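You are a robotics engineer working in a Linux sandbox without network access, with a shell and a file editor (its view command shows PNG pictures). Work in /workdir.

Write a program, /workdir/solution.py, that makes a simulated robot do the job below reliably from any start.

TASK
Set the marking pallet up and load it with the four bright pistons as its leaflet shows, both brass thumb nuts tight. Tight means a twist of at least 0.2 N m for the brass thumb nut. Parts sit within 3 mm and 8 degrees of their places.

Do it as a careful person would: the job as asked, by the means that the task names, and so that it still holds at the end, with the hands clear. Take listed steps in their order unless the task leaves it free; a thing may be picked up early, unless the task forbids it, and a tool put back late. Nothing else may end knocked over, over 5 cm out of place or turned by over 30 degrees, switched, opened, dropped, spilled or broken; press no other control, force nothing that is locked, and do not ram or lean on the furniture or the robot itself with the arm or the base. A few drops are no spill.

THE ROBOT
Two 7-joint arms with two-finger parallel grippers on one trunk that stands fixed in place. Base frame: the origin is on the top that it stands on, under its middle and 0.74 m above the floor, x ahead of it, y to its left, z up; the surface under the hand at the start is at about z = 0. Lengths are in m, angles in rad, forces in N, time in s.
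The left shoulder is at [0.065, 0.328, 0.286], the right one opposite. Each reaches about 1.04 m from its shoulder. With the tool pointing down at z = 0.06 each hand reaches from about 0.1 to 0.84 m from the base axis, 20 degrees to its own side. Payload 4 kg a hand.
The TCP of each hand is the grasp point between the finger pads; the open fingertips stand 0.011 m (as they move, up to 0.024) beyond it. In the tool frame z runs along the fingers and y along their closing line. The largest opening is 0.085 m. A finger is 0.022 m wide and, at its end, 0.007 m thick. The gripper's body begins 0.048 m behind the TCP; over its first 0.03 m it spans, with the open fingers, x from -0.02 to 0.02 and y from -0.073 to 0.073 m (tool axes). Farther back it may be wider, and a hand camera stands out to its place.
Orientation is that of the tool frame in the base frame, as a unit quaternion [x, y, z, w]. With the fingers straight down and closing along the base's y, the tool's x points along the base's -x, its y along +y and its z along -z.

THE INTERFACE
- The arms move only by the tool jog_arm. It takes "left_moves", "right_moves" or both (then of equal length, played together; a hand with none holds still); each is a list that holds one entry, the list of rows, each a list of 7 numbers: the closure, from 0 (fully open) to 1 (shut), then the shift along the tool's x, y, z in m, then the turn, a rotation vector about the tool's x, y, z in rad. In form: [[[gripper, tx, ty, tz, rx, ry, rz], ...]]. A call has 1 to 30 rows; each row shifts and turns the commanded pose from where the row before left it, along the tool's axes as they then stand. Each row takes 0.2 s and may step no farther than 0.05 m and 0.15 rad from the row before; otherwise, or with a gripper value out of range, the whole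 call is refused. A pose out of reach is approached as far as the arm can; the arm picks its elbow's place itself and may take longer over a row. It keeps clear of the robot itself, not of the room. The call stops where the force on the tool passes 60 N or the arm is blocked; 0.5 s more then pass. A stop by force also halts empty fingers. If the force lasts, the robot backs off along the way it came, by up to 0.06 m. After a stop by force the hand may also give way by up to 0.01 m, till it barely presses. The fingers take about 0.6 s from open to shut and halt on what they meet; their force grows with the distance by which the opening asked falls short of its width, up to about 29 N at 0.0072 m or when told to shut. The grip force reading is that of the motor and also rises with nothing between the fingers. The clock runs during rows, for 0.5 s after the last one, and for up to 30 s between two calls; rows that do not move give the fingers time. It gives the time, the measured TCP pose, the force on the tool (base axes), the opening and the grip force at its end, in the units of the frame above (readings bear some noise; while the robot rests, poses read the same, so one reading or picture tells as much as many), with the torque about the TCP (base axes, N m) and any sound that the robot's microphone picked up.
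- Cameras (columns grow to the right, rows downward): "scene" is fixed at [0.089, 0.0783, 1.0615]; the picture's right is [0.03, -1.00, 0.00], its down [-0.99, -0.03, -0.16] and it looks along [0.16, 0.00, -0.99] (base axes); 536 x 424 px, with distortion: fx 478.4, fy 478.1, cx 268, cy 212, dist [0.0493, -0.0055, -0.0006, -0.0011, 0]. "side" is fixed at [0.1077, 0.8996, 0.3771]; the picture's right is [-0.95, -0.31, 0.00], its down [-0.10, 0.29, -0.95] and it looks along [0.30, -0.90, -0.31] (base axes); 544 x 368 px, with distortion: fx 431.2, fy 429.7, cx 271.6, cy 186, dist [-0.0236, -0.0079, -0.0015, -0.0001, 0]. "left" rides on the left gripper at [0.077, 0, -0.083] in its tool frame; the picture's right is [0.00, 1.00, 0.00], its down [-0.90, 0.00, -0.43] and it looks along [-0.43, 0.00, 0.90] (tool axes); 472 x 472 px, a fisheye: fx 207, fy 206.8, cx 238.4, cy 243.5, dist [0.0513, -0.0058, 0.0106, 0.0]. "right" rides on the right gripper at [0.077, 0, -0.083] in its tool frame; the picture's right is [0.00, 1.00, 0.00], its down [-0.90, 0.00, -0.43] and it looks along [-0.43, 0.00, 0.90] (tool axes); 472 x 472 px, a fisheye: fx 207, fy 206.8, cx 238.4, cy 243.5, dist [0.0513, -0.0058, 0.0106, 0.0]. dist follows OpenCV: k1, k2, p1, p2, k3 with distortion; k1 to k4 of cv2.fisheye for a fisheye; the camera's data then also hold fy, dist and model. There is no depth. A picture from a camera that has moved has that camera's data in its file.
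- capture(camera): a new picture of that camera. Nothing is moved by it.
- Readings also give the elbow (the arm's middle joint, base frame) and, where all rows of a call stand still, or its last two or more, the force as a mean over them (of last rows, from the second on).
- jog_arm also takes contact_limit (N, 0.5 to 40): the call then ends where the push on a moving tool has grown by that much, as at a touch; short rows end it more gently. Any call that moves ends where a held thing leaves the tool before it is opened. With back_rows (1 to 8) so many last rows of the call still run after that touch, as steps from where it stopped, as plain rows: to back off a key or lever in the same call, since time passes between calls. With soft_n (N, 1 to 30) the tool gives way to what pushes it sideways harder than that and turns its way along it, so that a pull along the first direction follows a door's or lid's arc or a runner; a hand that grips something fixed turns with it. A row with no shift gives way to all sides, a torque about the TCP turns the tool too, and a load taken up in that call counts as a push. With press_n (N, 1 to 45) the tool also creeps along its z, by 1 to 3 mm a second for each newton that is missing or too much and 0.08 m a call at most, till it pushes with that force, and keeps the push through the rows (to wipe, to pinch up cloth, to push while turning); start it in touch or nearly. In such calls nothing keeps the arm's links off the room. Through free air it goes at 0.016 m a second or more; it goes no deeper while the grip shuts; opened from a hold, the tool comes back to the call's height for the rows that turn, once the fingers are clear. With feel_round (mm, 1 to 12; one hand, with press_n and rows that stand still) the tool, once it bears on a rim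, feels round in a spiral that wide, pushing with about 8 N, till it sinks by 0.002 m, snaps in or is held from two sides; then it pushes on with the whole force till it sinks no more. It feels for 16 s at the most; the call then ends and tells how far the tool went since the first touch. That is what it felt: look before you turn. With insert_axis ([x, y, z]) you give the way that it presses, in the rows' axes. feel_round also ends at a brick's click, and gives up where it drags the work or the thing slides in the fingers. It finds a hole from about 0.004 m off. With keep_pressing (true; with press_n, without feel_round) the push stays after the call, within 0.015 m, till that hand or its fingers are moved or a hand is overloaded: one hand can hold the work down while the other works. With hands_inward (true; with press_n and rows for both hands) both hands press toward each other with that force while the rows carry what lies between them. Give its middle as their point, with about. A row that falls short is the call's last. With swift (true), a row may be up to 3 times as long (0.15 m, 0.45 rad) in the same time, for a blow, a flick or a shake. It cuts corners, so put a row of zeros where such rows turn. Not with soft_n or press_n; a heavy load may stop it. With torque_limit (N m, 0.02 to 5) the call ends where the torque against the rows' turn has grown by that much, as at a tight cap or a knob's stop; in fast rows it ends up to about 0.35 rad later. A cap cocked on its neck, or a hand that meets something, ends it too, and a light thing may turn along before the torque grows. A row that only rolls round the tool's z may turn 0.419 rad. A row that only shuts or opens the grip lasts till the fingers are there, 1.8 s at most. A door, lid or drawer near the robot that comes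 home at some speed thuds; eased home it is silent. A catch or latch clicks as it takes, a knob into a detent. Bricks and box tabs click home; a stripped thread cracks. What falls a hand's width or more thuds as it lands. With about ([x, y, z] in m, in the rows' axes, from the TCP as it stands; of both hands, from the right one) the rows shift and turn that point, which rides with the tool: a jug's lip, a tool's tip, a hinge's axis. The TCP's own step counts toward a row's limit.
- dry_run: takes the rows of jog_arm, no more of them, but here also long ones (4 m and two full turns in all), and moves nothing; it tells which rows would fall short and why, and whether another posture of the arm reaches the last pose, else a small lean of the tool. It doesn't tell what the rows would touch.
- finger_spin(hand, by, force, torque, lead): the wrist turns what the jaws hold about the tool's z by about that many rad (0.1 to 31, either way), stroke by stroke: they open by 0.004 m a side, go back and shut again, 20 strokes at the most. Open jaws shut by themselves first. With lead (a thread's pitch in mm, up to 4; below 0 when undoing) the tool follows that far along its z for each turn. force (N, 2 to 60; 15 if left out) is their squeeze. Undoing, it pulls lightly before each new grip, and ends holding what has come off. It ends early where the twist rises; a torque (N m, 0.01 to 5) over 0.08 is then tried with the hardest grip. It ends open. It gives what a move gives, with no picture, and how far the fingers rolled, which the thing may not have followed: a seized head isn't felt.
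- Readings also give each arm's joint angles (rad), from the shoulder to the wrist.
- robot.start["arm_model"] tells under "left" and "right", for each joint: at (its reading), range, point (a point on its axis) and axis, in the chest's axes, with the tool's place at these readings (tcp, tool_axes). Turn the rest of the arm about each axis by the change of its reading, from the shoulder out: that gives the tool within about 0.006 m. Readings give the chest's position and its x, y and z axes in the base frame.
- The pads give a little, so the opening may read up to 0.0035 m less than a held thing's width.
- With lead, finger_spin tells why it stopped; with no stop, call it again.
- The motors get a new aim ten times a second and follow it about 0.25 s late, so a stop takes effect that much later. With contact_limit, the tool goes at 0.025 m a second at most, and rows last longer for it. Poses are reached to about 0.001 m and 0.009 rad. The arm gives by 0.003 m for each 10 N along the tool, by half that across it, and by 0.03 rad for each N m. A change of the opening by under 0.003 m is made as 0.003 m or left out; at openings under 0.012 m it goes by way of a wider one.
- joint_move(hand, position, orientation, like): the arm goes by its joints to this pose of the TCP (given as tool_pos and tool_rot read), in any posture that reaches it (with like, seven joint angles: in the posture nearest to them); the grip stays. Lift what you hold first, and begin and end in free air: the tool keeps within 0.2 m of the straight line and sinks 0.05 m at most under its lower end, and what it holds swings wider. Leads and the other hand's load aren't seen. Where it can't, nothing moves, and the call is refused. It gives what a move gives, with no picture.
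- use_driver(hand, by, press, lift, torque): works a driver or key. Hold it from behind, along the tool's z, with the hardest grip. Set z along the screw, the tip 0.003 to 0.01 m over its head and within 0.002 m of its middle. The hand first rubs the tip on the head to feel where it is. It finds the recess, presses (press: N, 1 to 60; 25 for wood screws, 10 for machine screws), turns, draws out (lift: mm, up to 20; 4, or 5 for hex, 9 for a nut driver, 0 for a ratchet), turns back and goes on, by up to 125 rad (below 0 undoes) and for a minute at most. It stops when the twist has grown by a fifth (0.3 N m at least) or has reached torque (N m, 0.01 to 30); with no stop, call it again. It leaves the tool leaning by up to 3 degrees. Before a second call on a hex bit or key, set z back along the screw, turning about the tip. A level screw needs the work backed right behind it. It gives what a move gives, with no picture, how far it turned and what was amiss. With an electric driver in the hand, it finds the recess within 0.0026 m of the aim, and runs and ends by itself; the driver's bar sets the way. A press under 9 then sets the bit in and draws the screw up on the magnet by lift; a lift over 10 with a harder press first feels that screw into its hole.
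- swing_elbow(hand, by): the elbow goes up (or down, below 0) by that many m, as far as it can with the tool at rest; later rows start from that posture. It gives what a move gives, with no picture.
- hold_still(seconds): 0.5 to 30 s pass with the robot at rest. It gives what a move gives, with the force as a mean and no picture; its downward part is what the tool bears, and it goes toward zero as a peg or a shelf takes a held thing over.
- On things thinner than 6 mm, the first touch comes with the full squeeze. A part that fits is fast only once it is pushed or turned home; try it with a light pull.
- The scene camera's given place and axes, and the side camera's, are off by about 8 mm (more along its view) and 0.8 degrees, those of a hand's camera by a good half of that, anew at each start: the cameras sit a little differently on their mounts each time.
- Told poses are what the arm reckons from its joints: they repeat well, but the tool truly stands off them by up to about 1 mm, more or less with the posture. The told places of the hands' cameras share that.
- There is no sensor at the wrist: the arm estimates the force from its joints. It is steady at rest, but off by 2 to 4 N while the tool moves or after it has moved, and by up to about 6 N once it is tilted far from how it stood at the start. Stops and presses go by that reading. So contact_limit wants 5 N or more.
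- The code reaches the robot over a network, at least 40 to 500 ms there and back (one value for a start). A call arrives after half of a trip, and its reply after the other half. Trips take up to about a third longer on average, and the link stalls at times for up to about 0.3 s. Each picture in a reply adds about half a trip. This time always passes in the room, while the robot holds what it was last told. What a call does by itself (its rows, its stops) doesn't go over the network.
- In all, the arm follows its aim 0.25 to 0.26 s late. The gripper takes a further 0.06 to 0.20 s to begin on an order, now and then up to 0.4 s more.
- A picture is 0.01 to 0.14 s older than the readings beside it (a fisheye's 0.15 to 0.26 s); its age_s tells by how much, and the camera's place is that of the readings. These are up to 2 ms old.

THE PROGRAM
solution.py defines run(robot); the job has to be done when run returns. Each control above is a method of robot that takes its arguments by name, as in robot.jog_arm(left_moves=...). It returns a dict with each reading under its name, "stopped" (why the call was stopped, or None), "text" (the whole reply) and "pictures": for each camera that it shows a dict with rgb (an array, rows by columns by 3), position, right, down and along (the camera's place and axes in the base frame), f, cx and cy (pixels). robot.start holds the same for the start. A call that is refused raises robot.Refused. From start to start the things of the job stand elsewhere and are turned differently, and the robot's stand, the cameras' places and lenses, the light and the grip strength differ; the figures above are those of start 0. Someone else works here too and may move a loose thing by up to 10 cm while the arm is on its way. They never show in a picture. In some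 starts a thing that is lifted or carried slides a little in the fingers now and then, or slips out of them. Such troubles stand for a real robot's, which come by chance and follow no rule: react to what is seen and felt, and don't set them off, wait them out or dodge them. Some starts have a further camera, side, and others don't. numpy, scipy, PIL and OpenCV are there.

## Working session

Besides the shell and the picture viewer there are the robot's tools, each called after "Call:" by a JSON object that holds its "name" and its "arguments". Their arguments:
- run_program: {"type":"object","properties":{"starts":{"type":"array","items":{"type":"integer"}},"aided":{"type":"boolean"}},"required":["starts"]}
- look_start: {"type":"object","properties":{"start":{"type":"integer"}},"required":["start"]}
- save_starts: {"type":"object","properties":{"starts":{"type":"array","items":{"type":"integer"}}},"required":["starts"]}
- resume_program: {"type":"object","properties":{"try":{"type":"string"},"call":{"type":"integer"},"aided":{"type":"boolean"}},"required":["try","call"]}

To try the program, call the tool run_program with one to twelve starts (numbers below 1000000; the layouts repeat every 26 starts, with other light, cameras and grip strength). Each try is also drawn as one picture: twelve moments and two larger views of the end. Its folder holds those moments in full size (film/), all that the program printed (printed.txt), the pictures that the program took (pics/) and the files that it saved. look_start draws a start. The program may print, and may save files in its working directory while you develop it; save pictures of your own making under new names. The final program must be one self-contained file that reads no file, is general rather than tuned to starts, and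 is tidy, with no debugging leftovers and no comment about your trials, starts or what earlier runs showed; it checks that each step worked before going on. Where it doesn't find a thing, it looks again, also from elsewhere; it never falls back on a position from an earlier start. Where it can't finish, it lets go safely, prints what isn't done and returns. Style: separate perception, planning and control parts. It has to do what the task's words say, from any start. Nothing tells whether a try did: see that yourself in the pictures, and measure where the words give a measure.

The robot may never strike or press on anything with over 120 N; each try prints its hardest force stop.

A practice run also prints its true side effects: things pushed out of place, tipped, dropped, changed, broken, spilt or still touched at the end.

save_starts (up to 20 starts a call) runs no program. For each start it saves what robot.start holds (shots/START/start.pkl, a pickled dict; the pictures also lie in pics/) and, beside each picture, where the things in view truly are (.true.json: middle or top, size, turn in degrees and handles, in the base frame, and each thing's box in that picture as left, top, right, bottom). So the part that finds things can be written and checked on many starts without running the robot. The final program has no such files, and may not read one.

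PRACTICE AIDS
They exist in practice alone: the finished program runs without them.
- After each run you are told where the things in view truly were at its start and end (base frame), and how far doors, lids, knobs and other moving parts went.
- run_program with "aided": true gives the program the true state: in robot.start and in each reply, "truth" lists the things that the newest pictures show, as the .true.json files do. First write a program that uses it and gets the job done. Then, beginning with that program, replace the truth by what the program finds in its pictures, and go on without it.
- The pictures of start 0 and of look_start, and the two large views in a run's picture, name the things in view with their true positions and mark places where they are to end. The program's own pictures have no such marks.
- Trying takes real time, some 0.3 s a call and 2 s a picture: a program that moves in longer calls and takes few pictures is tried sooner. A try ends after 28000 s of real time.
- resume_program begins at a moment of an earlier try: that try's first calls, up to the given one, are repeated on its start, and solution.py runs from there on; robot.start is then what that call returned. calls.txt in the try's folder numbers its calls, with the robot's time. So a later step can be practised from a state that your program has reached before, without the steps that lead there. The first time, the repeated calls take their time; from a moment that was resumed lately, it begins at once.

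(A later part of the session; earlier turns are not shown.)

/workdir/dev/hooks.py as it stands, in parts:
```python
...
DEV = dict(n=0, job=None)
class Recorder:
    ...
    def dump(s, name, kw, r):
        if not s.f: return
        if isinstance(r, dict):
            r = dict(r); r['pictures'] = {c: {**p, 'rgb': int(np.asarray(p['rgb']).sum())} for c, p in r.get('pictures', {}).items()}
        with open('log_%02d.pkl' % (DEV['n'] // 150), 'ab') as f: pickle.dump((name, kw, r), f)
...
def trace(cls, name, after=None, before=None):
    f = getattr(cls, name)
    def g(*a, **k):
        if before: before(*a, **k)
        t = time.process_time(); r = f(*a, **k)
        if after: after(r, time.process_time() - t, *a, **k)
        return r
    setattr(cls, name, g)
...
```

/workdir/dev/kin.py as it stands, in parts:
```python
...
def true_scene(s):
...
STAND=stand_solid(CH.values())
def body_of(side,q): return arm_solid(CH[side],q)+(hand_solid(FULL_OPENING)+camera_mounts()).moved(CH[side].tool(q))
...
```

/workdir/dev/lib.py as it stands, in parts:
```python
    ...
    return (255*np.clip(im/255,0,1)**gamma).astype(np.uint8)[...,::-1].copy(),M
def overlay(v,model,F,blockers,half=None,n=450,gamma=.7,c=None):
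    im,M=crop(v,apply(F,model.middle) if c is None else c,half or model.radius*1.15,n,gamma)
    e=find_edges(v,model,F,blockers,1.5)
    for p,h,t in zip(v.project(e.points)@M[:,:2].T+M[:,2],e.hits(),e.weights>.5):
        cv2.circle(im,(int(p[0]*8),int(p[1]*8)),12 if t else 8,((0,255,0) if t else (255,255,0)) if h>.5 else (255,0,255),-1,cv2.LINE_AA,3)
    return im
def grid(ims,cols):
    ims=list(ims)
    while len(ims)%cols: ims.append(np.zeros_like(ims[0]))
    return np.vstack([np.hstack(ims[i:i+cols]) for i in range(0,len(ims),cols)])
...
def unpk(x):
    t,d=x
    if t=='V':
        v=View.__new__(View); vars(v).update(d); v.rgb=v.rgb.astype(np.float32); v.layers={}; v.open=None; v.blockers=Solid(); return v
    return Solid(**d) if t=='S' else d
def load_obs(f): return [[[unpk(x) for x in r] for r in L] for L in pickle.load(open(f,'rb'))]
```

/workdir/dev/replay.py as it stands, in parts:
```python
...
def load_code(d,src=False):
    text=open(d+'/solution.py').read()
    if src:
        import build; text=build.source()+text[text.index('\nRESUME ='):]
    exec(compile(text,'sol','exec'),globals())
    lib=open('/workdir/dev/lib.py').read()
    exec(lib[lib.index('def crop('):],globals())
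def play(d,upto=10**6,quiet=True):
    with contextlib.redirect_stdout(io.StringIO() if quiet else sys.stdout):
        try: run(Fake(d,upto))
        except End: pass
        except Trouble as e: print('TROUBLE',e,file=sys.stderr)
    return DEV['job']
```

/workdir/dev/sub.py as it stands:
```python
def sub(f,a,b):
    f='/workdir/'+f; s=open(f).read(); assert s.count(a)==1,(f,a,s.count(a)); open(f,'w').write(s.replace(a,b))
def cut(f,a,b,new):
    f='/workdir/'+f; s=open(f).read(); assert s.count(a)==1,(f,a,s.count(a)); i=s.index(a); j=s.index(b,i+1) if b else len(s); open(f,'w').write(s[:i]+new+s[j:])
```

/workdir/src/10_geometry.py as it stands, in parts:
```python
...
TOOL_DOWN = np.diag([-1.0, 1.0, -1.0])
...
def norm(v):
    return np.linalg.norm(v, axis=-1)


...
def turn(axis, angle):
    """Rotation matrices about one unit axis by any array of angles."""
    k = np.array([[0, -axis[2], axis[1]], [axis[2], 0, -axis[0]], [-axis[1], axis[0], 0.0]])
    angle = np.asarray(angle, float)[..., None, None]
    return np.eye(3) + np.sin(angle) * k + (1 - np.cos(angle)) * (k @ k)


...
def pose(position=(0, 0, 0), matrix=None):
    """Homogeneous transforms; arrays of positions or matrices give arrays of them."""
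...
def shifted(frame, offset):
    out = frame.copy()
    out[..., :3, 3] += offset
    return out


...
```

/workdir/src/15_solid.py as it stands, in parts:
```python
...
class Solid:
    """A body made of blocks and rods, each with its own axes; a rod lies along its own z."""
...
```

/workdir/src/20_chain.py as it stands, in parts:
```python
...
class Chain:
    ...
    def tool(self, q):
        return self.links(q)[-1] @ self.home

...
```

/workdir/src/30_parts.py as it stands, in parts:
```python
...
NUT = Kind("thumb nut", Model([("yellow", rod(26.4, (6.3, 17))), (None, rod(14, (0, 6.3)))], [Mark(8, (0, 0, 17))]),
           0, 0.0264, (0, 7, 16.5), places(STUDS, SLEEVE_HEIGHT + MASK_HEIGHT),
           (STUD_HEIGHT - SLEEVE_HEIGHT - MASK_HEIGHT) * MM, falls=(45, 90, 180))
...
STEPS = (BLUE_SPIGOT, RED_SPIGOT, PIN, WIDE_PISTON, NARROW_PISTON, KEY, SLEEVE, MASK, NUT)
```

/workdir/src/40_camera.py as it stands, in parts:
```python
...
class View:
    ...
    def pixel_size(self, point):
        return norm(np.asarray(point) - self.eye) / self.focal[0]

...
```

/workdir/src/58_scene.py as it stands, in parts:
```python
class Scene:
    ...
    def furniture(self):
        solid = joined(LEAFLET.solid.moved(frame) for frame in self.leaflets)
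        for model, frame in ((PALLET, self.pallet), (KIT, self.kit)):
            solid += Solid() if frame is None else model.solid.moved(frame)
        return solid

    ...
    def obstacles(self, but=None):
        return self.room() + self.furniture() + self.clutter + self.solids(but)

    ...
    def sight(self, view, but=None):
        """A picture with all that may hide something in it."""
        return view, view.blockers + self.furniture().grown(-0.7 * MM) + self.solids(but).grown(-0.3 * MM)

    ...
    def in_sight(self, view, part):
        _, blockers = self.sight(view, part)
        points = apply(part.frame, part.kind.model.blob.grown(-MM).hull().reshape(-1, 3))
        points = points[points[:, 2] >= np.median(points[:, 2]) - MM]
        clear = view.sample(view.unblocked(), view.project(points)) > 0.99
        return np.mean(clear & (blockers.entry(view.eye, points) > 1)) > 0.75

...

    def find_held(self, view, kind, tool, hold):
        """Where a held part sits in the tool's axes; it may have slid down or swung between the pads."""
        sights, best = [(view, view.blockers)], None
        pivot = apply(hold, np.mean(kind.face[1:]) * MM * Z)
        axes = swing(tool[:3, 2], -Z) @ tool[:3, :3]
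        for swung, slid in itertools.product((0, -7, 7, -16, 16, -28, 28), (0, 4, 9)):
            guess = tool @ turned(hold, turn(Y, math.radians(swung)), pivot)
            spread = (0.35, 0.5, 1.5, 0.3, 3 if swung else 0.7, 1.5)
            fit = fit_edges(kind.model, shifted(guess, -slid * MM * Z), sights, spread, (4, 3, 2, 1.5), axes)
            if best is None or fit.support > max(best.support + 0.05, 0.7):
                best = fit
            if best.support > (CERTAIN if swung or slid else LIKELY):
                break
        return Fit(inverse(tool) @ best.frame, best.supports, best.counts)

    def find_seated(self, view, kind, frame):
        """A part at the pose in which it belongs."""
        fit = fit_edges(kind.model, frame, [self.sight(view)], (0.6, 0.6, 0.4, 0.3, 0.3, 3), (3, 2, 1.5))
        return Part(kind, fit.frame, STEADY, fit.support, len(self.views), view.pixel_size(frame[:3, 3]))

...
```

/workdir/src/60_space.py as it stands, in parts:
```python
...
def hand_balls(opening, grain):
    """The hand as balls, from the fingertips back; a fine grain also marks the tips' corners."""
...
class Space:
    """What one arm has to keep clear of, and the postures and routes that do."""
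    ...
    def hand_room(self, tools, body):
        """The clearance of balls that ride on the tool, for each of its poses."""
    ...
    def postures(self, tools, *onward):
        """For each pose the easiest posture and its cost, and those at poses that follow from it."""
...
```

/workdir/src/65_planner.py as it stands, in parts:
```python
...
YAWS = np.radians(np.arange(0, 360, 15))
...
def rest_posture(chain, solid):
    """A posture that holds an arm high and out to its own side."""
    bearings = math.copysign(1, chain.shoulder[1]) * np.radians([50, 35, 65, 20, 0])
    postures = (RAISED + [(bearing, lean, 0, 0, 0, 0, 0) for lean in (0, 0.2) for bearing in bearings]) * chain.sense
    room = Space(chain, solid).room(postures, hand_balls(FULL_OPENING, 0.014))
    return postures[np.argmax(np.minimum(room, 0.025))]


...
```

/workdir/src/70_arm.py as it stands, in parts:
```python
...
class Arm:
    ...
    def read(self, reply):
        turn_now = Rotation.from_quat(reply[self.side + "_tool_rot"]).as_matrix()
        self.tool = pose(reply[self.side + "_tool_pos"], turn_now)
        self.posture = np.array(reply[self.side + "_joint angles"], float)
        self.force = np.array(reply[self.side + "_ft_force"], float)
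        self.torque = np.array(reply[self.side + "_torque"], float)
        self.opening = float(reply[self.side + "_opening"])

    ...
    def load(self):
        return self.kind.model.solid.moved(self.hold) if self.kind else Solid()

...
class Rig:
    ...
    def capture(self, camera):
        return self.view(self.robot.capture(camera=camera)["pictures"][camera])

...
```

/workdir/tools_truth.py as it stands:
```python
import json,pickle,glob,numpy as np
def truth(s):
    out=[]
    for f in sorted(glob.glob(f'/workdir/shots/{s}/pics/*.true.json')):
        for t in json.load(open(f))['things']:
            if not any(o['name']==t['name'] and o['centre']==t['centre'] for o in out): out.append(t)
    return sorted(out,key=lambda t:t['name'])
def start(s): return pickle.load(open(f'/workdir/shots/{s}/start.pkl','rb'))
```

View /workdir/runs/017_start17/film.png

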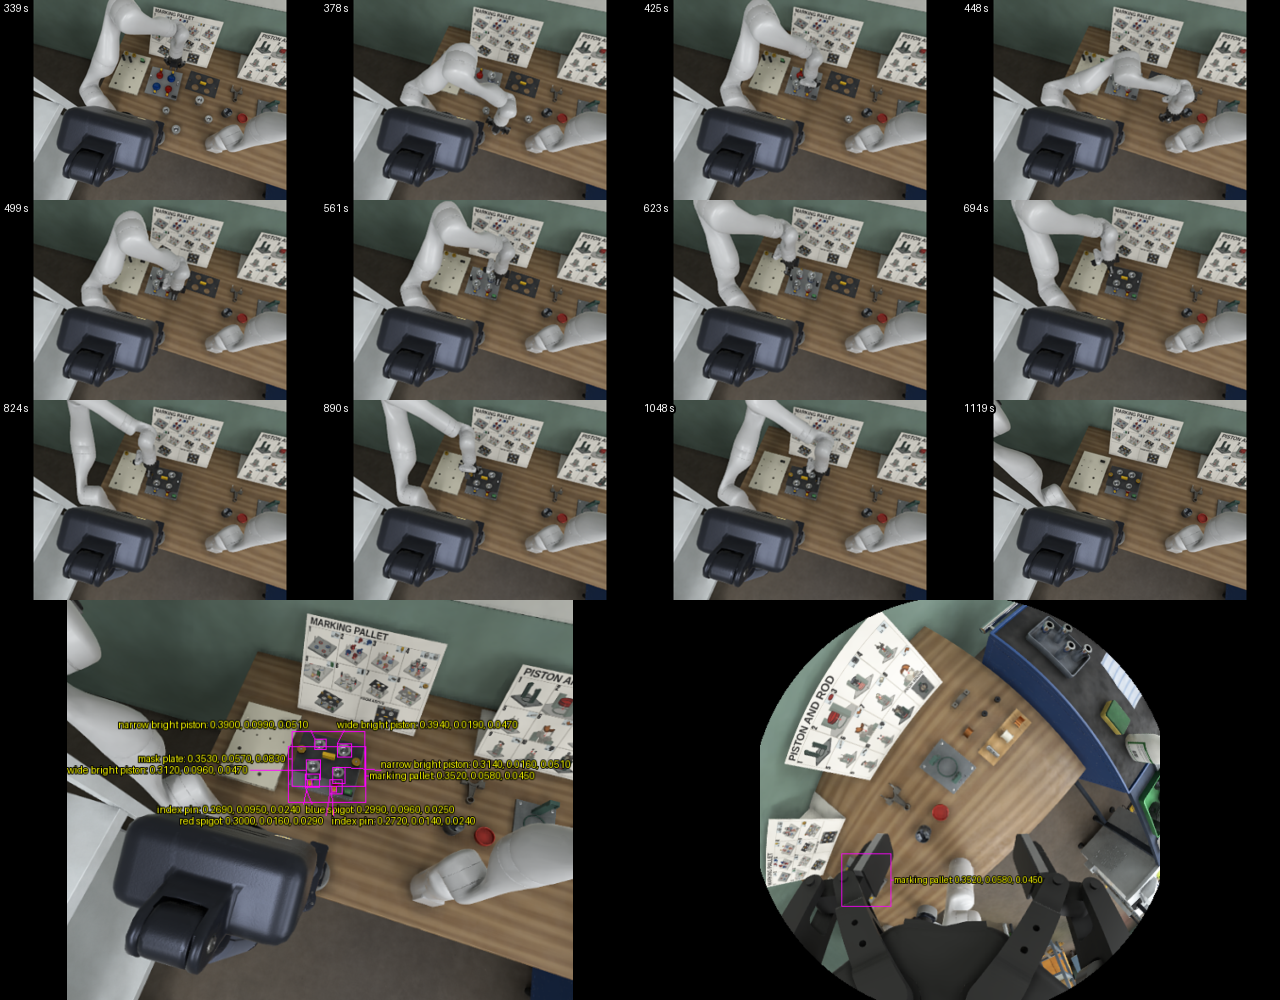

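```bash
cd /workdir && cat > dev/collect.py <<'EOF'
"""python3 dev/collect.py runs/X out.pkl : all sightings of a run"""
exec(open('/workdir/dev/replay.py').read())
d=sys.argv[1]; load_code(d,False)
OB=[]
def pk(v): return ('V',{k:(x.astype(np.uint8) if k=='rgb' else None if k=='valid' else x) for k,x in vars(v).items() if k not in('layers','open','blockers')})
def up(r,t,sc,v,focus=None):
    for p in sc.parts:
        if p.goal is None and (p is focus or (v.pixel_size(p.middle)<.0011 and sc.in_sight(v,p))):
            OB.append([('D',(DEV['n'],'loose',STEPS.index(p.kind),p.frame)),pk(v),('S',vars(sc.sight(v,p)[1]))])
trace(Scene,'update',up)
trace(Scene,'find_held',lambda r,t,sc,v,k,tool,hold: OB.append([('D',(DEV['n'],'held',STEPS.index(k),tool@r.frame)),pk(v),('S',vars(v.blockers))]))
trace(Scene,'find_seated',lambda r,t,sc,v,k,F: OB.append([('D',(DEV['n'],'seated',STEPS.index(k),r.frame)),pk(v),('S',vars(sc.sight(v)[1]))]))
j=play(d,quiet=True)
pickle.dump([OB],open(sys.argv[2],'wb')); print(len(OB))
EOF
python3 - <<'EOF'
exec(open('/workdir/dev/sub.py').read())
sub('dev/lib.py',"v.blockers=Solid(); return v","v.blockers=Solid(); v.valid=(np.hypot(*(np.indices((472,472))-v.centre[::-1,None,None]))<=239).astype(np.float32); return v")
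EOF
python3 dev/collect.py runs/017_start17 tmp/obs17.pkl; cat > tmp/t.py <<'EOF'
exec(open('dev/lib.py').read())
OB=load_obs('tmp/obs17.pkl')[0]
ims=[]
for (n,how,k,F),v,b in OB:
    if (n,how) in ((318,'seated'),(311,'held'),(330,'held'),(339,'seated'),(405,'held'),(413,'seated'),(428,'held'),(459,'seated')):
        kind=STEPS[k]
        im=overlay(v,kind.model,F,b,n=470,gamma=.7,half=.03 if kind is NUT else None); cv2.putText(im,f'{n} {how}',(3,14),0,.5,(255,255,255),1); ims.append(im)
cv2.imwrite('tmp/v.png',grid(ims,4))
EOF
python3 tmp/t.py
```

```text
40
```

View /workdir/tmp/v.png

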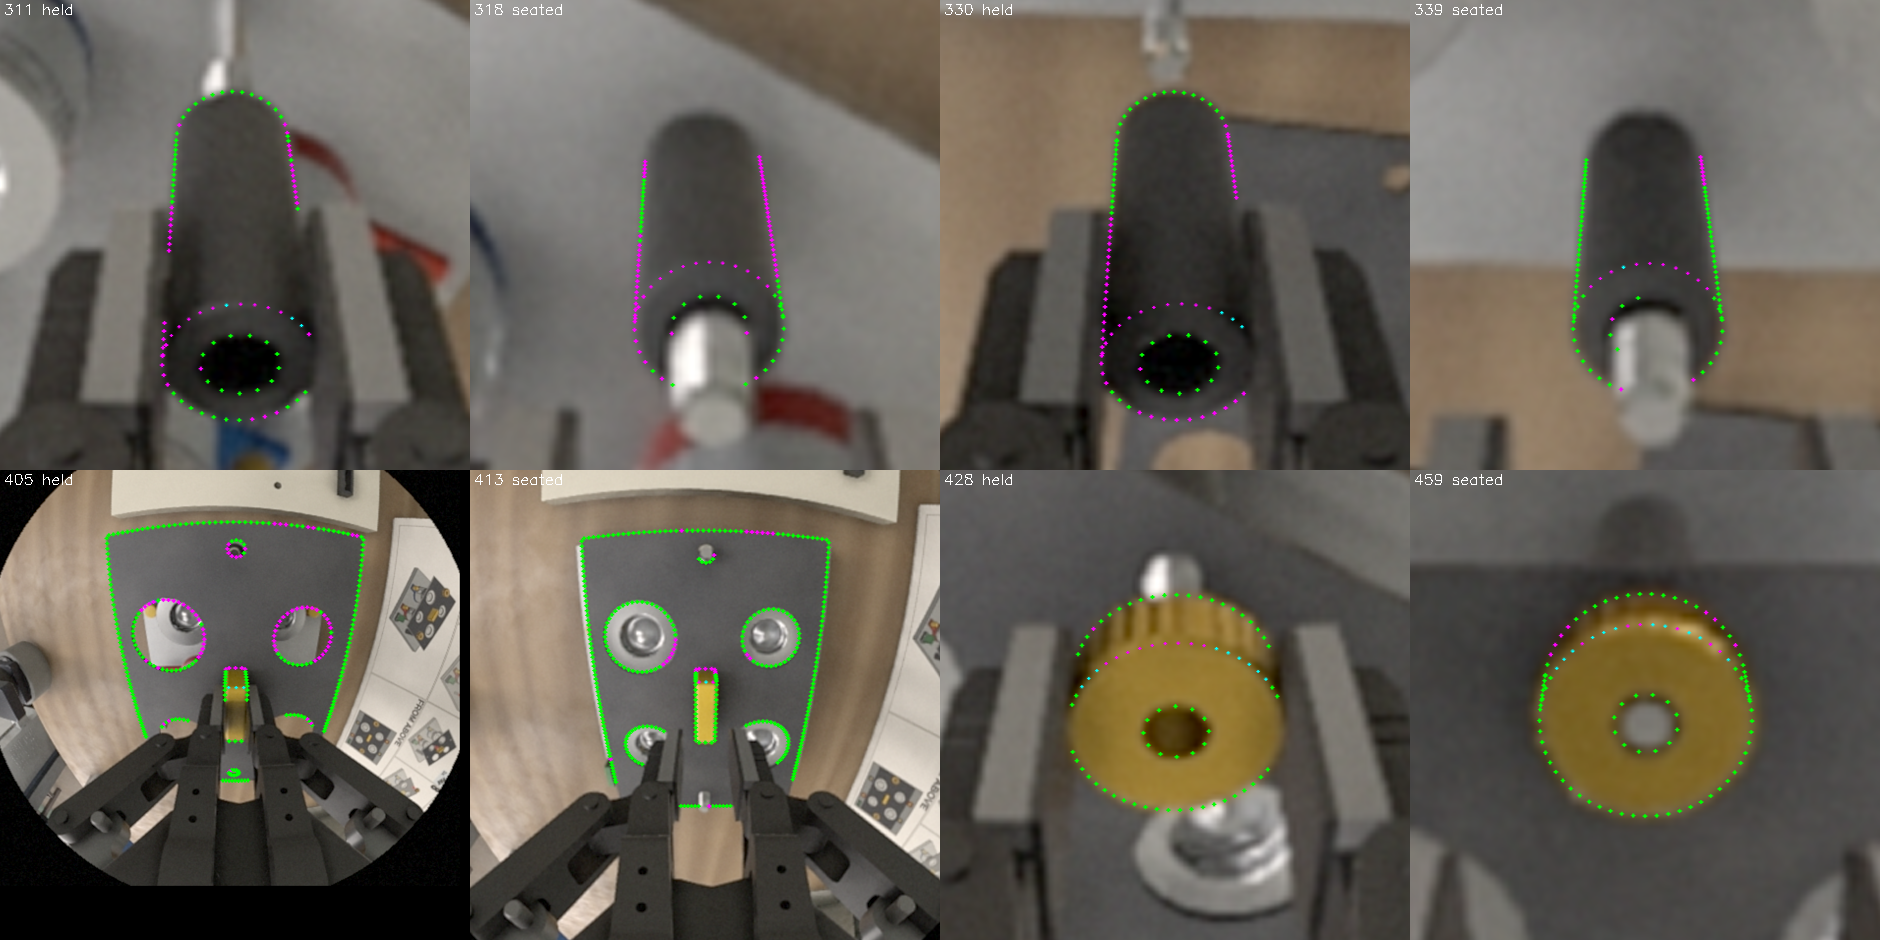

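```bash
cd /workdir; cat dev/kin.py; python3 -c "
from tools_truth import *
m=start(0)['arm_model']['left']; print(m['range'])
import pickle
L=pickle.load(open('tmp/layouts.pkl','rb')); print(type(L), L[0] if isinstance(L,(list,dict)) else '')"
```

```text
exec(open('/workdir/dev/lib.py').read())
LAY=pickle.load(open('/workdir/tmp/layouts.pkl','rb'))
def true_scene(s):
    sc=Scene(); vars(sc).update(LAY[s]); T=truth(s)
    P=[t for t in T if t['name']=='marking pallet'][0]; sc.pallet=flat_pose(*P['centre'][:2],PALLET_TOP,np.radians(P['yaw']))
    sl=sorted([t['centre'] for t in T if t['name']=='spacer sleeve'],key=lambda c:-c[1])[0]
    sc.kit=flat_pose(sl[0]-.076,sl[1]-.072,KIT_TOP,np.pi/2)
    dx=sl[0]+.11-sc.leaflets[0][0,3]
    for t in T:
        if t['name'] in NAMES:
            k=NAMES[t['name']]; R=turn(Z,np.radians(t['yaw']))@turn(X,np.radians(t['tilt'])); h=k.model.hull
            F=pose(np.array(t['centre'])-R@((h.min(0)+h.max(0))/2),R)
            if t['tilt']>5: F[2,3]-=min(0,apply(F,h)[:,2].min())
            sc.parts.append(Part(k,F,STEADY,1))
    for k,(x,y),yaw in ((NUT,(-73,127),0),(NUT,(-15,127),0),(KEY,(58,101),np.pi/2)):
        sc.parts.append(Part(k,flat_pose(sc.kit[0,3]+y*MM,sc.kit[1,3]-x*MM,KIT_TOP,yaw),STEADY,1))
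    return sc
STAND=stand_solid(CH.values())
def body_of(side,q): return arm_solid(CH[side],q)+(hand_solid(FULL_OPENING)+camera_mounts()).moved(CH[side].tool(q))
if __name__=='__main__':
  for s in map(int,sys.argv[1:]):
    sc=true_scene(s); t0=time.time()
    rest={a:rest_posture(CH[a],sc.obstacles()+STAND) for a in CH}
    other={'left':body_of('right',rest['right']),'right':body_of('left',rest['left'])}
    q={a:rest[a] for a in CH}; out=[]
    for kind in STEPS:
        for part in sc.loose(kind):
            targets=[Target(sc.pallet@g,g) for g in kind.goals if not any(p.goal is g for p in sc.parts)]
            t=time.time(); best=None
            for a in CH:
                pl=Planner(CH[a],sc.obstacles(part)+STAND+other[a],q[a])
                st=pl.picking(part,targets,limit=best[0].cost-2 if best else np.inf)
                if st: best=(st,a,pl)
            if not best:
                sc.bare_cells=lambda: np.array([(x,y,0) for x in np.arange(0.03,.66,.02) for y in np.arange(sc.bench_end-.9,sc.bench_end-.04,.02)])
                spots=spare_spots(sc,part,[CH['left']])
                for a in CH:
                    pl=Planner(CH[a],sc.obstacles(part)+STAND+other[a],q[a]); st=pl.picking(part,spots)
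                    if st:
                        out.append('!!staged:%s%.1f[%s]'%(a[0].upper(),st.cost,st.target.frame[:2,3])); old=part.frame; part.frame=pl.placing(kind,st.hold,spots).tool@st.hold
                        for a in CH:
                            pl=Planner(CH[a],sc.obstacles(part)+STAND+other[a],q[a])
                            st=pl.picking(part,targets,limit=best[0].cost-2 if best else np.inf)
                            if st: best=(st,a,pl)
                        break
            if not best:
                out.append('!!%s@%s'%(kind.name,(part.middle*1000).round())); g=targets[0]
            else:
                st,a,pl=best; hold=st.hold; dr=pl.placing(kind,hold,targets); g=dr.target
                r1=Space(CH[a],sc.obstacles()+STAND+other[a]).route(q[a],st.entry,hand_balls(kind.width+.02,.012))
                top,_=CH[a].refine(st.entry,shifted(st.tool,least_lift(kind)*Z),8)
                r2=pl.space.route(top,dr.entry,np.vstack([hand_balls(kind.width,.012),kind.model.solid.moved(hold).balls(.01)]))
                q[a]=dr.entry
                out.append('%s:%s%.1f/p%d%s%s%s'%(kind.name[:3],a[0].upper(),st.cost,round(180-np.degrees(tilt_of(hold))),'' if r1 is not None and len(r1)==1 else '/r%s'%(None if r1 is None else len(r1)),'' if r2 is not None and len(r2)==1 else '/R%s'%(None if r2 is None else len(r2)),'(%.0fs)'%(time.time()-t) if time.time()-t>3 else ''))
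            part.frame,part.goal=g.frame,g.goal
    print(s,' '.join(out),'%.0fs'%(time.time()-t0),flush=True)
[[-3.05433, 3.05433], [-2.19911, 2.19911], [-3.05433, 3.05433], [0.03491, 2.53073], [-3.05433, 3.05433], [-2.04204, 2.04204], [-3.05433, 3.05433]]
<class 'dict'> {'pallet': array([[-0.03171597,  0.99949692,  0.        ,  0.35013752],
       [-0.99949692, -0.03171597,  0.        ,  0.05913374],
       [ 0.        ,  0.        ,  1.        ,  0.018     ],
       [ 0.        ,  0.        ,  0.        ,  1.        ]]), 'kit': array([[-4.37113901e-08, -1.00000000e+00,  0.00000000e+00,
         3.40000000e-01],
       [ 1.00000000e+00, -4.37113901e-08,  0.00000000e+00,
         3.00000000e-01],
       [ 0.00000000e+00,  0.00000000e+00,  1.00000000e+00,
         2.00000000e-02],
       [ 0.00000000e+00,  0.00000000e+00,  0.00000000e+00,
         1.00000000e+00]]), 'leaflets': [array([[1.   , 0.   , 0.   , 0.545],
       [0.   , 1.   , 0.   , 0.05 ],
       [0.   , 0.   , 1.   , 0.   ],
       [0.   , 0.   , 0.   , 1.   ]]), array([[ 1.   ,  0.   ,  0.   ,  0.54 ],
       [ 0.   ,  1.   ,  0.   , -0.615],
       [ 0.   ,  0.   ,  1.   ,  0.   ],
       [ 0.   ,  0.   ,  0.   ,  1.   ]])], 'bench_end': np.float64(0.4550000000000013)}
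```

```bash
cd /workdir && python3 - <<'EOF'
s=open('/workdir/dev/kin.py').read()
open('/workdir/dev/kin.py','w').write(s[:s.index("if __name__")])
EOF
cat > tmp/t.py <<'EOF'
exec(open('dev/kin.py').read())
for s in range(26):
    sc=true_scene(s); rest={a:rest_posture(CH[a],sc.obstacles()+STAND) for a in CH}
    other={'left':body_of('right',rest['right']),'right':body_of('left',rest['left'])}
    out=[]
    for g in NUT.goals:
        F=sc.pallet@g; txt='(%.0f %.0f)'%tuple(F[:2,3]*1000)
        tools=pose(F[:3,3]+.032*Z,turn(Z,YAWS)@TOOL_DOWN)
        for a in CH:
            sp=Space(CH[a],sc.room()+sc.furniture()+STAND+other[a])
            c,q,_=sp.postures(tools,shifted(tools,.03*Z))
            room=sp.hand_room(tools,hand_balls(.04,.012))
            txt+=' %s r%.2f n%d c%.1f room %.0f;'%(a[0],norm((F[:3,3]-CH[a].shoulder)[:2]),np.isfinite(c).sum(),c.min(),room.min()*1000) if norm((F[:3,3]-CH[a].shoulder)[:2])<.8 else ''
        out.append(txt)
    print(s,' | '.join(out))
EOF
python3 tmp/t.py
```

```text
0 (342 154) l r0.33 n24 c0.0 room 8; r r0.56 n24 c0.0 room 8; | (338 -22) l r0.45 n24 c0.0 room 8; r r0.42 n24 c0.0 room 8;
1 (354 341) l r0.29 n24 c0.0 room 8; r r0.73 n0 cinf room 8; | (360 165) l r0.34 n24 c0.0 room 8; r r0.58 n24 c0.0 room 8;
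2 (381 510) l r0.37 n24 c0.0 room 8; | (205 506) l r0.23 n24 c0.5 room 8;
3 (366 591) l r0.40 n24 c0.0 room 8; | (190 601) l r0.30 n24 c0.0 room 8;
4 (362 357) l r0.30 n24 c0.0 room 8; r r0.75 n0 cinf room 8; | (356 181) l r0.33 n24 c0.0 room 8; r r0.59 n24 c0.0 room 8;
5 (299 302) l r0.24 n24 c0.4 room 8; r r0.68 n24 c0.0 room 8; | (299 126) l r0.31 n24 c0.0 room 8; r r0.51 n24 c0.0 room 8;
6 (245 548) l r0.29 n24 c0.0 room 8; | (245 372) l r0.19 n0 cinf room 8; r r0.73 n0 cinf room 8;
7 (285 158) l r0.28 n24 c0.0 room 8; r r0.54 n24 c0.0 room 8; | (289 -18) l r0.42 n24 c0.0 room 8; r r0.39 n24 c0.0 room 8;
8 (363 454) l r0.33 n24 c0.0 room 8; | (347 278) l r0.29 n24 c0.0 room 8; r r0.67 n24 c0.0 room 8;
9 (161 566) l r0.26 n24 c0.2 room 8; | (337 556) l r0.36 n24 c0.0 room 8;
10 (384 443) l r0.34 n24 c0.0 room 8; | (374 267) l r0.32 n24 c0.0 room 8; r r0.67 n24 c0.0 room 8;
11 (345 348) l r0.29 n24 c0.0 room 8; r r0.74 n0 cinf room 8; | (345 172) l r0.33 n24 c0.0 room 8; r r0.58 n24 c0.0 room 8;
12 (311 392) l r0.26 n24 c0.2 room 8; r r0.76 n0 cinf room 8; | (301 216) l r0.27 n24 c0.1 room 8; r r0.60 n24 c0.0 room 8;
13 (295 701) l r0.44 n24 c0.0 room 8; | (277 525) l r0.29 n24 c0.0 room 8;
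14 (349 657) l r0.44 n24 c0.0 room 8; | (337 481) l r0.32 n24 c0.0 room 8;
15 (321 337) l r0.26 n24 c0.1 room 8; r r0.72 n24 c1.3 room 8; | (497 355) l r0.44 n24 c0.0 room 8;
16 (437 165) l r0.41 n24 c0.0 room 8; r r0.62 n24 c0.0 room 8; | (263 141) l r0.28 n24 c0.0 room 8; r r0.51 n24 c0.0 room 8;
17 (349 146) l r0.34 n24 c0.0 room 8; r r0.56 n24 c0.0 room 8; | (355 -30) l r0.47 n24 c0.0 room 8; r r0.42 n24 c0.0 room 8;
18 (345 148) l r0.34 n24 c0.0 room 8; r r0.56 n24 c0.0 room 8; | (345 -28) l r0.46 n24 c0.0 room 8; r r0.42 n24 c0.0 room 8;
19 (345 448) l r0.31 n24 c0.0 room 8; | (345 272) l r0.29 n24 c0.0 room 8; r r0.67 n24 c0.0 room 8;
20 (361 146) l r0.35 n24 c0.0 room 8; r r0.56 n24 c0.0 room 8; | (357 -30) l r0.47 n24 c0.0 room 8; r r0.42 n24 c0.0 room 8;
21 (303 604) l r0.37 n24 c0.0 room 8; | (297 428) l r0.26 n24 c0.2 room 8; r r0.79 n0 cinf room 8;
22 (381 156) l r0.37 n24 c0.0 room 8; r r0.58 n24 c0.0 room 8; | (391 -20) l r0.48 n24 c0.0 room 8; r r0.45 n24 c0.0 room 8;
23 (358 143) l r0.35 n24 c0.0 room 8; r r0.56 n24 c0.0 room 8; | (368 -33) l r0.48 n24 c0.0 room 8; r r0.43 n24 c0.0 room 8;
24 (316 707) l r0.46 n24 c0.0 room 8; | (322 531) l r0.33 n24 c0.0 room 8;
25 (433 308) l r0.37 n24 c0.0 room 8; r r0.74 n0 cinf room 8; | (257 318) l r0.20 n0 cinf room 8; r r0.68 n24 c0.0 room 8;
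```

```bash
cd /workdir && cat > solution.py <<'EOF'
import numpy as np, time
from scipy.spatial.transform import Rotation
def run(robot):
    def jog(rows,tag,**k):
        t=time.time(); r=robot.jog_arm(left_moves=[rows],**k)
        extra=' | '.join(l for l in r['text'].split('\n') if not l.startswith(('time','left_','right_','chest','right joints','left joints')))
        print(tag,'t %.1f real %.1f'%(r['time'],time.time()-t),np.round(np.array(r['left_tool_pos'])*1000,1),'q7 %.3f'%r['left_joint angles'][6],'F',r['left_ft_force'],'T',r['left_torque'],'op %.1f'%(r['left_opening']*1000),r['left_grip_force'],extra[:150]); return r
    r=jog([[1,0,0,0,0,0,0]]*3,'start')
    r=jog([[1,0,0,.001,0,0,0]]*4,'down',contact_limit=6)
    OP=1-.037/.0853
    q=r['left_joint angles'][6]
    for stroke in range(12):
        jog([[OP,0,0,0,0,0,0]],'open')
        back=q+2.7 if stroke else 2.0
        n=int(abs(back)/.41)+1
        r=jog([[OP,0,0,0,0,0,-back/n]]*n,'back')
        if stroke==0:
            sign=np.sign(r['left_joint angles'][6]-q); print('sign',sign)
            b=2.7-sign*r['left_joint angles'][6]; n=int(abs(b)/.41)+1; jog([[OP,0,0,0,0,0,-b/n]]*n,'back')
        jog([[1,0,0,0,0,0,0]],'shut')
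        r=jog([[1,0,0,.27*.00125/6.283,0,0,.27]]*20,'turn',torque_limit=.12)
        q=-sign*r['left_joint angles'][6]
        if r['stopped']: break
    jog([[1,0,0,0,0,0,0]]*3,'rest')
    jog([[OP,0,0,0,0,0,0]],'open'); jog([[OP,0,0,0,0,0,-.2]]*5,'back'); jog([[OP,0,0,0,0,0,0]]*3,'rest')
    jog([[1,0,0,0,0,0,0]],'shut');jog([[1,0,0,0,0,0,0]]*3,'rest')
    for i in range(25): jog([[1,0,0,0,0,0,.03]]+[[1,0,0,0,0,0,0]]*2,'step')
    jog([[OP,0,0,0,0,0,0]],'open'); jog([[OP,0,0,-.01,0,0,0]]*5,'up'); robot.capture(camera='left')
EOF
```

```text
(no output)
```

Call:
{"name": "resume_program", "arguments": {"try": "017_start17", "call": 430}}

```text
start 17: the program ran to its end; ended at 750 s after 41 calls; force stops 0; side effects: none; picture: runs/018_start17/film.png
truly, at the start (base frame, m): marking pallet middle [0.352, 0.058, 0.045], turned -88.0 degrees; blue spigot middle [0.256, 0.426, 0.016], turned 111.0 degrees; index pin middle [0.179, 0.119, 0.016], turned 155.0 degrees; wide bright piston middle [0.292, -0.191, 0.023], turned -122.0 degrees; red spigot middle [0.255, 0.249, 0.031], turned 0.0 degrees; index pin middle [0.424, 0.428, 0.016], turned -127.0 degrees; narrow bright piston middle [0.168, -0.009, 0.02], turned -28.0 degrees; red spigot middle [0.113, 0.117, 0.018], turned -16.0 degrees; index pin middle [0.162, 0.198, 0.016], turned 119.0 degrees; narrow bright piston middle [0.191, -0.27, 0.02], turned -58.0 degrees; blue spigot middle [0.325, 0.251, 0.027], turned 0.0 degrees; index pin middle [0.493, -0.031, 0.016], turned 171.0 degrees; wide bright piston middle [0.071, -0.099, 0.023], turned 90.0 degrees; spacer sleeve middle [0.438, 0.37, 0.046], turned -90.0 degrees; spacer sleeve middle [0.438, 0.322, 0.046], turned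 -90.0 degrees; mask plate middle [0.426, -0.19, 0.013], turned -93.0 degrees
truly, at the end (base frame, m): marking pallet middle [0.352, 0.058, 0.045], turned -88.0 degrees; blue spigot middle [0.299, 0.096, 0.025], turned -88.0 degrees; index pin middle [0.272, 0.014, 0.024], turned 52.0 degrees; wide bright piston middle [0.394, 0.019, 0.047], turned -85.0 degrees; red spigot middle [0.405, 0.1, 0.029], turned 93.0 degrees; index pin middle [0.436, 0.021, 0.024], turned 145.0 degrees; narrow bright piston middle [0.314, 0.016, 0.051], turned -88.0 degrees; red spigot middle [0.3, 0.016, 0.029], turned -87.0 degrees; index pin middle [0.269, 0.095, 0.024], turned 43.0 degrees; narrow bright piston middle [0.39, 0.099, 0.051], turned -87.0 degrees; blue spigot middle [0.406, 0.02, 0.025], turned 93.0 degrees; index pin middle [0.432, 0.101, 0.024], turned -110.0 degrees; wide bright piston middle [0.311, 0.096, 0.047], turned 93.0 degrees; spacer sleeve middle [0.349, 0.146, 0.044], turned -146.0 degrees; spacer sleeve middle [0.356, -0.03, 0.044], turned -147.0 degrees; mask plate middle [0.353, 0.057, 0.083], turned -88.0 degrees
0, -0.24] op 27.8 19.7 
step t 723.8 real 1.9 [348.3 145.6 110.3] q7 -2.351 F [0.1, 1.1, 0.5] T [-0.1, 0.05, -0.22] op 27.8 19.8 
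step t 725.0 real 1.9 [348.3 145.6 110.2] q7 -2.330 F [-0.2, 1.1, 0.9] T [-0.08, 0.02, -0.17] op 27.8 19.6 
step t 726.2 real 1.9 [348.3 145.6 110.2] q7 -2.300 F [-0.6, 1.0, 0.8] T [-0.06, -0.03, -0.17] op 27.8 19.9 
step t 727.4 real 1.8 [348.3 145.6 110.2] q7 -2.279 F [-1.2, 0.7, 0.5] T [0.02, -0.11, -0.13] op 27.8 20.1 
step t 728.5 real 2.1 [348.3 145.6 110.2] q7 -2.255 F [-0.9, 0.8, 0.9] T [0.02, -0.13, -0.13] op 27.8 19.6 
step t 729.7 real 2.2 [348.3 145.6 110.2] q7 -2.234 F [-0.5, 0.7, 1.7] T [0.01, -0.09, -0.08] op 27.8 20.3 
step t 730.9 real 1.9 [348.4 145.7 110.2] q7 -2.210 F [-0.5, 1.0, 1.8] T [-0.04, -0.09, -0.05] op 27.8 19.8 
step t 732.1 real 2.1 [348.4 145.7 110.2] q7 -2.183 F [-0.6, 0.6, 0.9] T [0.01, -0.09, -0.06] op 27.8 19.7 
step t 733.3 real 1.7 [348.4 145.7 110.2] q7 -2.164 F [-0.6, 0.6, 1.4] T [0.02, -0.08, -0.07] op 27.8 20.4 
step t 734.5 real 1.8 [348.4 145.7 110.2] q7 -2.138 F [-0.2, 0.4, 1.5] T [0.09, -0.1, -0.14] op 27.8 19.9 
step t 735.6 real 1.9 [348.3 145.7 110.2] q7 -2.115 F [0.2, 0.3, 0.8] T [0.19, -0.17, -0.13] op 27.8 19.7 
step t 736.8 real 1.8 [348.3 145.7 110.2] q7 -2.089 F [-0.2, 0.3, 0.9] T [0.1, -0.19, -0.12] op 27.8 20.2 
step t 738.0 real 1.8 [348.4 145.7 110.2] q7 -2.066 F [-0.2, 0.2, 0.6] T [0.07, -0.15, -0.06] op 27.8 20.1 
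step t 739.2 real 1.8 [348.4 145.7 110.2] q7 -2.044 F [-0.2, 0.3, 0.8] T [0.1, -0.16, -0.1] op 27.8 19.5 
step t 740.4 real 1.7 [348.4 145.7 110.1] q7 -2.019 F [-0.5, 0.1, 0.6] T [0.15, -0.12, -0.14] op 27.8 19.2 
step t 741.5 real 1.7 [348.4 145.7 110.1] q7 -1.995 F [-1.1, 0.3, 1.2] T [0.11, -0.21, -0.18] op 27.8 19.4 
step t 742.7 real 1.8 [348.4 145.7 110.1] q7 -1.974 F [-0.8, 0.7, 1.6] T [0.05, -0.25, -0.18] op 27.8 19.8 
step t 743.9 real 1.9 [348.4 145.8 110.1] q7 -1.934 F [-0.7, 0.5, 1.6] T [0.09, -0.22, -0.18] op 27.8 19.5 
step t 745.1 real 1.8 [348.5 145.8 110.1] q7 -1.913 F [-0.5, 0.7, 1.1] T [0.06, -0.23, -0.14] op 27.8 19.7 
step t 746.3 real 1.9 [348.3 145.8 110.1] q7 -1.892 F [-0.2, 1.0, 1.1] T [0.09, -0.21, -0.17] op 27.8 19.9 
step t 747.5 real 2.0 [348.3 145.8 110.1] q7 -1.871 F [-0.2, 0.9, 0.6] T [0.06, -0.14, -0.21] op 27.8 19.9 
open t 748.5 real 0.8 [348.3 145.8 110. ] q7 -1.871 F [-0.2, 0.8, 0.6] T [0.05, -0.15, -0.23] op 36.6 0.1 
up t 750.1 real 0.5 [348.5 146.4 160.8] q7 -2.002 F [0.4, 1.1, -0.8] T [-0.01, -0.03, -0.27] op 36.6 0.0
```

```bash
cd /workdir; cut -c1-230 runs/018_start17/printed.txt
```

```text
start t 700.2 real 1.7 [348.5 145.2 114.9] q7 -2.649 F [0.2, -0.1, 1.6] T [0.18, -0.05, -0.28] op 26.6 19.7 
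down t 701.6 real 2.4 [348.7 145.6 111.9] q7 -2.646 F [-0.1, 0.1, 3.9] T [0.26, -0.09, -0.29] op 26.3 19.8 
open t 702.6 real 1.1 [348.6 145.6 110.7] q7 -2.646 F [0.0, -0.3, 1.4] T [0.25, -0.11, -0.24] op 36.6 0.1 
back t 706.2 real 1.3 [348.6 145.9 111. ] q7 -3.060 F [0.1, 0.6, 0.3] T [-0.03, -0.03, -0.26] op 36.6 0.0 left hand out of reach, approached as far as the arm can: row 5 (row 5: joint 6, 7 at its end (1 is at the shoulder); short 
sign -1.0
back t 707.0 real 0.4 [348.1 145.6 111. ] q7 -2.789 F [-1.5, 0.7, 0.0] T [0.08, -0.16, -0.32] op 36.6 0.0 
shut t 708.0 real 1.3 [348.4 145.2 111.2] q7 -2.793 F [-0.4, -1.5, 0.3] T [0.06, -0.25, -0.32] op 25.9 19.9 
turn t 710.6 real 6.1 [348.6 145.8 110.4] q7 -1.663 F [0.1, 0.2, 0.8] T [-0.02, -0.17, -0.34] op 25.9 19.6 stopped in row 9 (left hand): the torque grew by the amount asked; the commanded pose is now the measured one
rest t 711.8 real 2.0 [348.6 145.8 110.4] q7 -1.665 F [-0.3, 1.0, 0.2] T [0.0, -0.16, -0.34] op 25.9 19.6 
open t 712.8 real 1.0 [348.6 145.8 110.4] q7 -1.665 F [-0.3, 1.0, -0.1] T [0.0, -0.15, -0.32] op 37.4 0.0 
back t 714.4 real 0.5 [348.5 146.1 110. ] q7 -2.470 F [-0.7, 1.0, -0.2] T [-0.12, -0.01, -0.18] op 37.4 0.2 
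rest t 715.6 real 0.4 [348.4 146.  110.2] q7 -2.466 F [-0.7, 1.0, -0.2] T [-0.13, -0.04, -0.16] op 37.4 0.2 
shut t 716.7 real 1.3 [348.3 145.6 110.3] q7 -2.466 F [-1.0, -0.9, 0.4] T [-0.22, 0.02, -0.2] op 27.8 19.6 
rest t 717.9 real 1.7 [348.3 145.6 110.3] q7 -2.464 F [-1.1, -1.3, 0.5] T [-0.2, 0.04, -0.2] op 27.8 19.8 
step t 719.1 real 1.8 [348.3 145.6 110.3] q7 -2.445 F [-0.9, 0.5, 0.0] T [-0.12, 0.04, -0.19] op 27.8 19.4 
step t 720.3 real 1.8 [348.3 145.6 110.3] q7 -2.426 F [-0.5, 0.9, 0.3] T [-0.05, 0.02, -0.2] op 27.8 20.0 
step t 721.5 real 1.8 [348.3 145.6 110.3] q7 -2.402 F [0.3, 1.7, 0.4] T [-0.14, 0.07, -0.22] op 27.8 20.0 
step t 722.6 real 1.9 [348.3 145.6 110.3] q7 -2.375 F [0.1, 1.4, 0.5] T [-0.16, 0.0, -0.24] op 27.8 19.7 
step t 723.8 real 1.9 [348.3 145.6 110.3] q7 -2.351 F [0.1, 1.1, 0.5] T [-0.1, 0.05, -0.22] op 27.8 19.8 
step t 725.0 real 1.9 [348.3 145.6 110.2] q7 -2.330 F [-0.2, 1.1, 0.9] T [-0.08, 0.02, -0.17] op 27.8 19.6 
step t 726.2 real 1.9 [348.3 145.6 110.2] q7 -2.300 F [-0.6, 1.0, 0.8] T [-0.06, -0.03, -0.17] op 27.8 19.9 
step t 727.4 real 1.8 [348.3 145.6 110.2] q7 -2.279 F [-1.2, 0.7, 0.5] T [0.02, -0.11, -0.13] op 27.8 20.1 
step t 728.5 real 2.1 [348.3 145.6 110.2] q7 -2.255 F [-0.9, 0.8, 0.9] T [0.02, -0.13, -0.13] op 27.8 19.6 
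step t 729.7 real 2.2 [348.3 145.6 110.2] q7 -2.234 F [-0.5, 0.7, 1.7] T [0.01, -0.09, -0.08] op 27.8 20.3 
step t 730.9 real 1.9 [348.4 145.7 110.2] q7 -2.210 F [-0.5, 1.0, 1.8] T [-0.04, -0.09, -0.05] op 27.8 19.8 
step t 732.1 real 2.1 [348.4 145.7 110.2] q7 -2.183 F [-0.6, 0.6, 0.9] T [0.01, -0.09, -0.06] op 27.8 19.7 
step t 733.3 real 1.7 [348.4 145.7 110.2] q7 -2.164 F [-0.6, 0.6, 1.4] T [0.02, -0.08, -0.07] op 27.8 20.4 
step t 734.5 real 1.8 [348.4 145.7 110.2] q7 -2.138 F [-0.2, 0.4, 1.5] T [0.09, -0.1, -0.14] op 27.8 19.9 
step t 735.6 real 1.9 [348.3 145.7 110.2] q7 -2.115 F [0.2, 0.3, 0.8] T [0.19, -0.17, -0.13] op 27.8 19.7 
step t 736.8 real 1.8 [348.3 145.7 110.2] q7 -2.089 F [-0.2, 0.3, 0.9] T [0.1, -0.19, -0.12] op 27.8 20.2 
step t 738.0 real 1.8 [348.4 145.7 110.2] q7 -2.066 F [-0.2, 0.2, 0.6] T [0.07, -0.15, -0.06] op 27.8 20.1 
step t 739.2 real 1.8 [348.4 145.7 110.2] q7 -2.044 F [-0.2, 0.3, 0.8] T [0.1, -0.16, -0.1] op 27.8 19.5 
step t 740.4 real 1.7 [348.4 145.7 110.1] q7 -2.019 F [-0.5, 0.1, 0.6] T [0.15, -0.12, -0.14] op 27.8 19.2 
step t 741.5 real 1.7 [348.4 145.7 110.1] q7 -1.995 F [-1.1, 0.3, 1.2] T [0.11, -0.21, -0.18] op 27.8 19.4 
step t 742.7 real 1.8 [348.4 145.7 110.1] q7 -1.974 F [-0.8, 0.7, 1.6] T [0.05, -0.25, -0.18] op 27.8 19.8 
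step t 743.9 real 1.9 [348.4 145.8 110.1] q7 -1.934 F [-0.7, 0.5, 1.6] T [0.09, -0.22, -0.18] op 27.8 19.5 
step t 745.1 real 1.8 [348.5 145.8 110.1] q7 -1.913 F [-0.5, 0.7, 1.1] T [0.06, -0.23, -0.14] op 27.8 19.7 
step t 746.3 real 1.9 [348.3 145.8 110.1] q7 -1.892 F [-0.2, 1.0, 1.1] T [0.09, -0.21, -0.17] op 27.8 19.9 
step t 747.5 real 2.0 [348.3 145.8 110.1] q7 -1.871 F [-0.2, 0.9, 0.6] T [0.06, -0.14, -0.21] op 27.8 19.9 
open t 748.5 real 0.8 [348.3 145.8 110. ] q7 -1.871 F [-0.2, 0.8, 0.6] T [0.05, -0.15, -0.23] op 36.6 0.1 
up t 750.1 real 0.5 [348.5 146.4 160.8] q7 -2.002 F [0.4, 1.1, -0.8] T [-0.01, -0.03, -0.27] op 36.6 0.0 
```

```bash
cd /workdir; cat > solution.py <<'EOF'
import numpy as np, time
def run(robot):
    def jog(rows,tag,quiet=False,**k):
        t=time.time(); r=robot.jog_arm(left_moves=[rows],**k)
        extra=' | '.join(l for l in r['text'].split('\n') if not l.startswith(('time','left_','right_','chest','right joints','left joints')))
        if not quiet or extra: print(tag,np.round(np.array(r['left_tool_pos'])*1000,1),'q7 %.3f'%r['left_joint angles'][6],'F',r['left_ft_force'],'T',r['left_torque'],'op %.1f'%(r['left_opening']*1000),r['left_grip_force'],extra[:150])
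        return r
    OP=1-.037/.0853
    Z=[0]*6
    for angle in (.02,.04,.07,.12,.2,.4):
        jog([[OP]+Z]*2,'free',True)
        a=jog([[1]+Z],'shut')
        jog([[1,0,0,0,0,0,angle/4]]*4,'turn %.2f'%angle)
        b=jog([[1]+Z]*2,'rest',True)
        c=jog([[OP]+Z],'open')
        print('   twist',round(b['left_torque'][2]-c['left_torque'][2],2))
        jog([[OP,0,0,0,0,0,-angle/4]]*4,'back',True)
    jog([[OP,0,0,-.01,0,0,0]]*5,'up'); robot.capture(camera='left')
EOF
```

```text
(no output)
```

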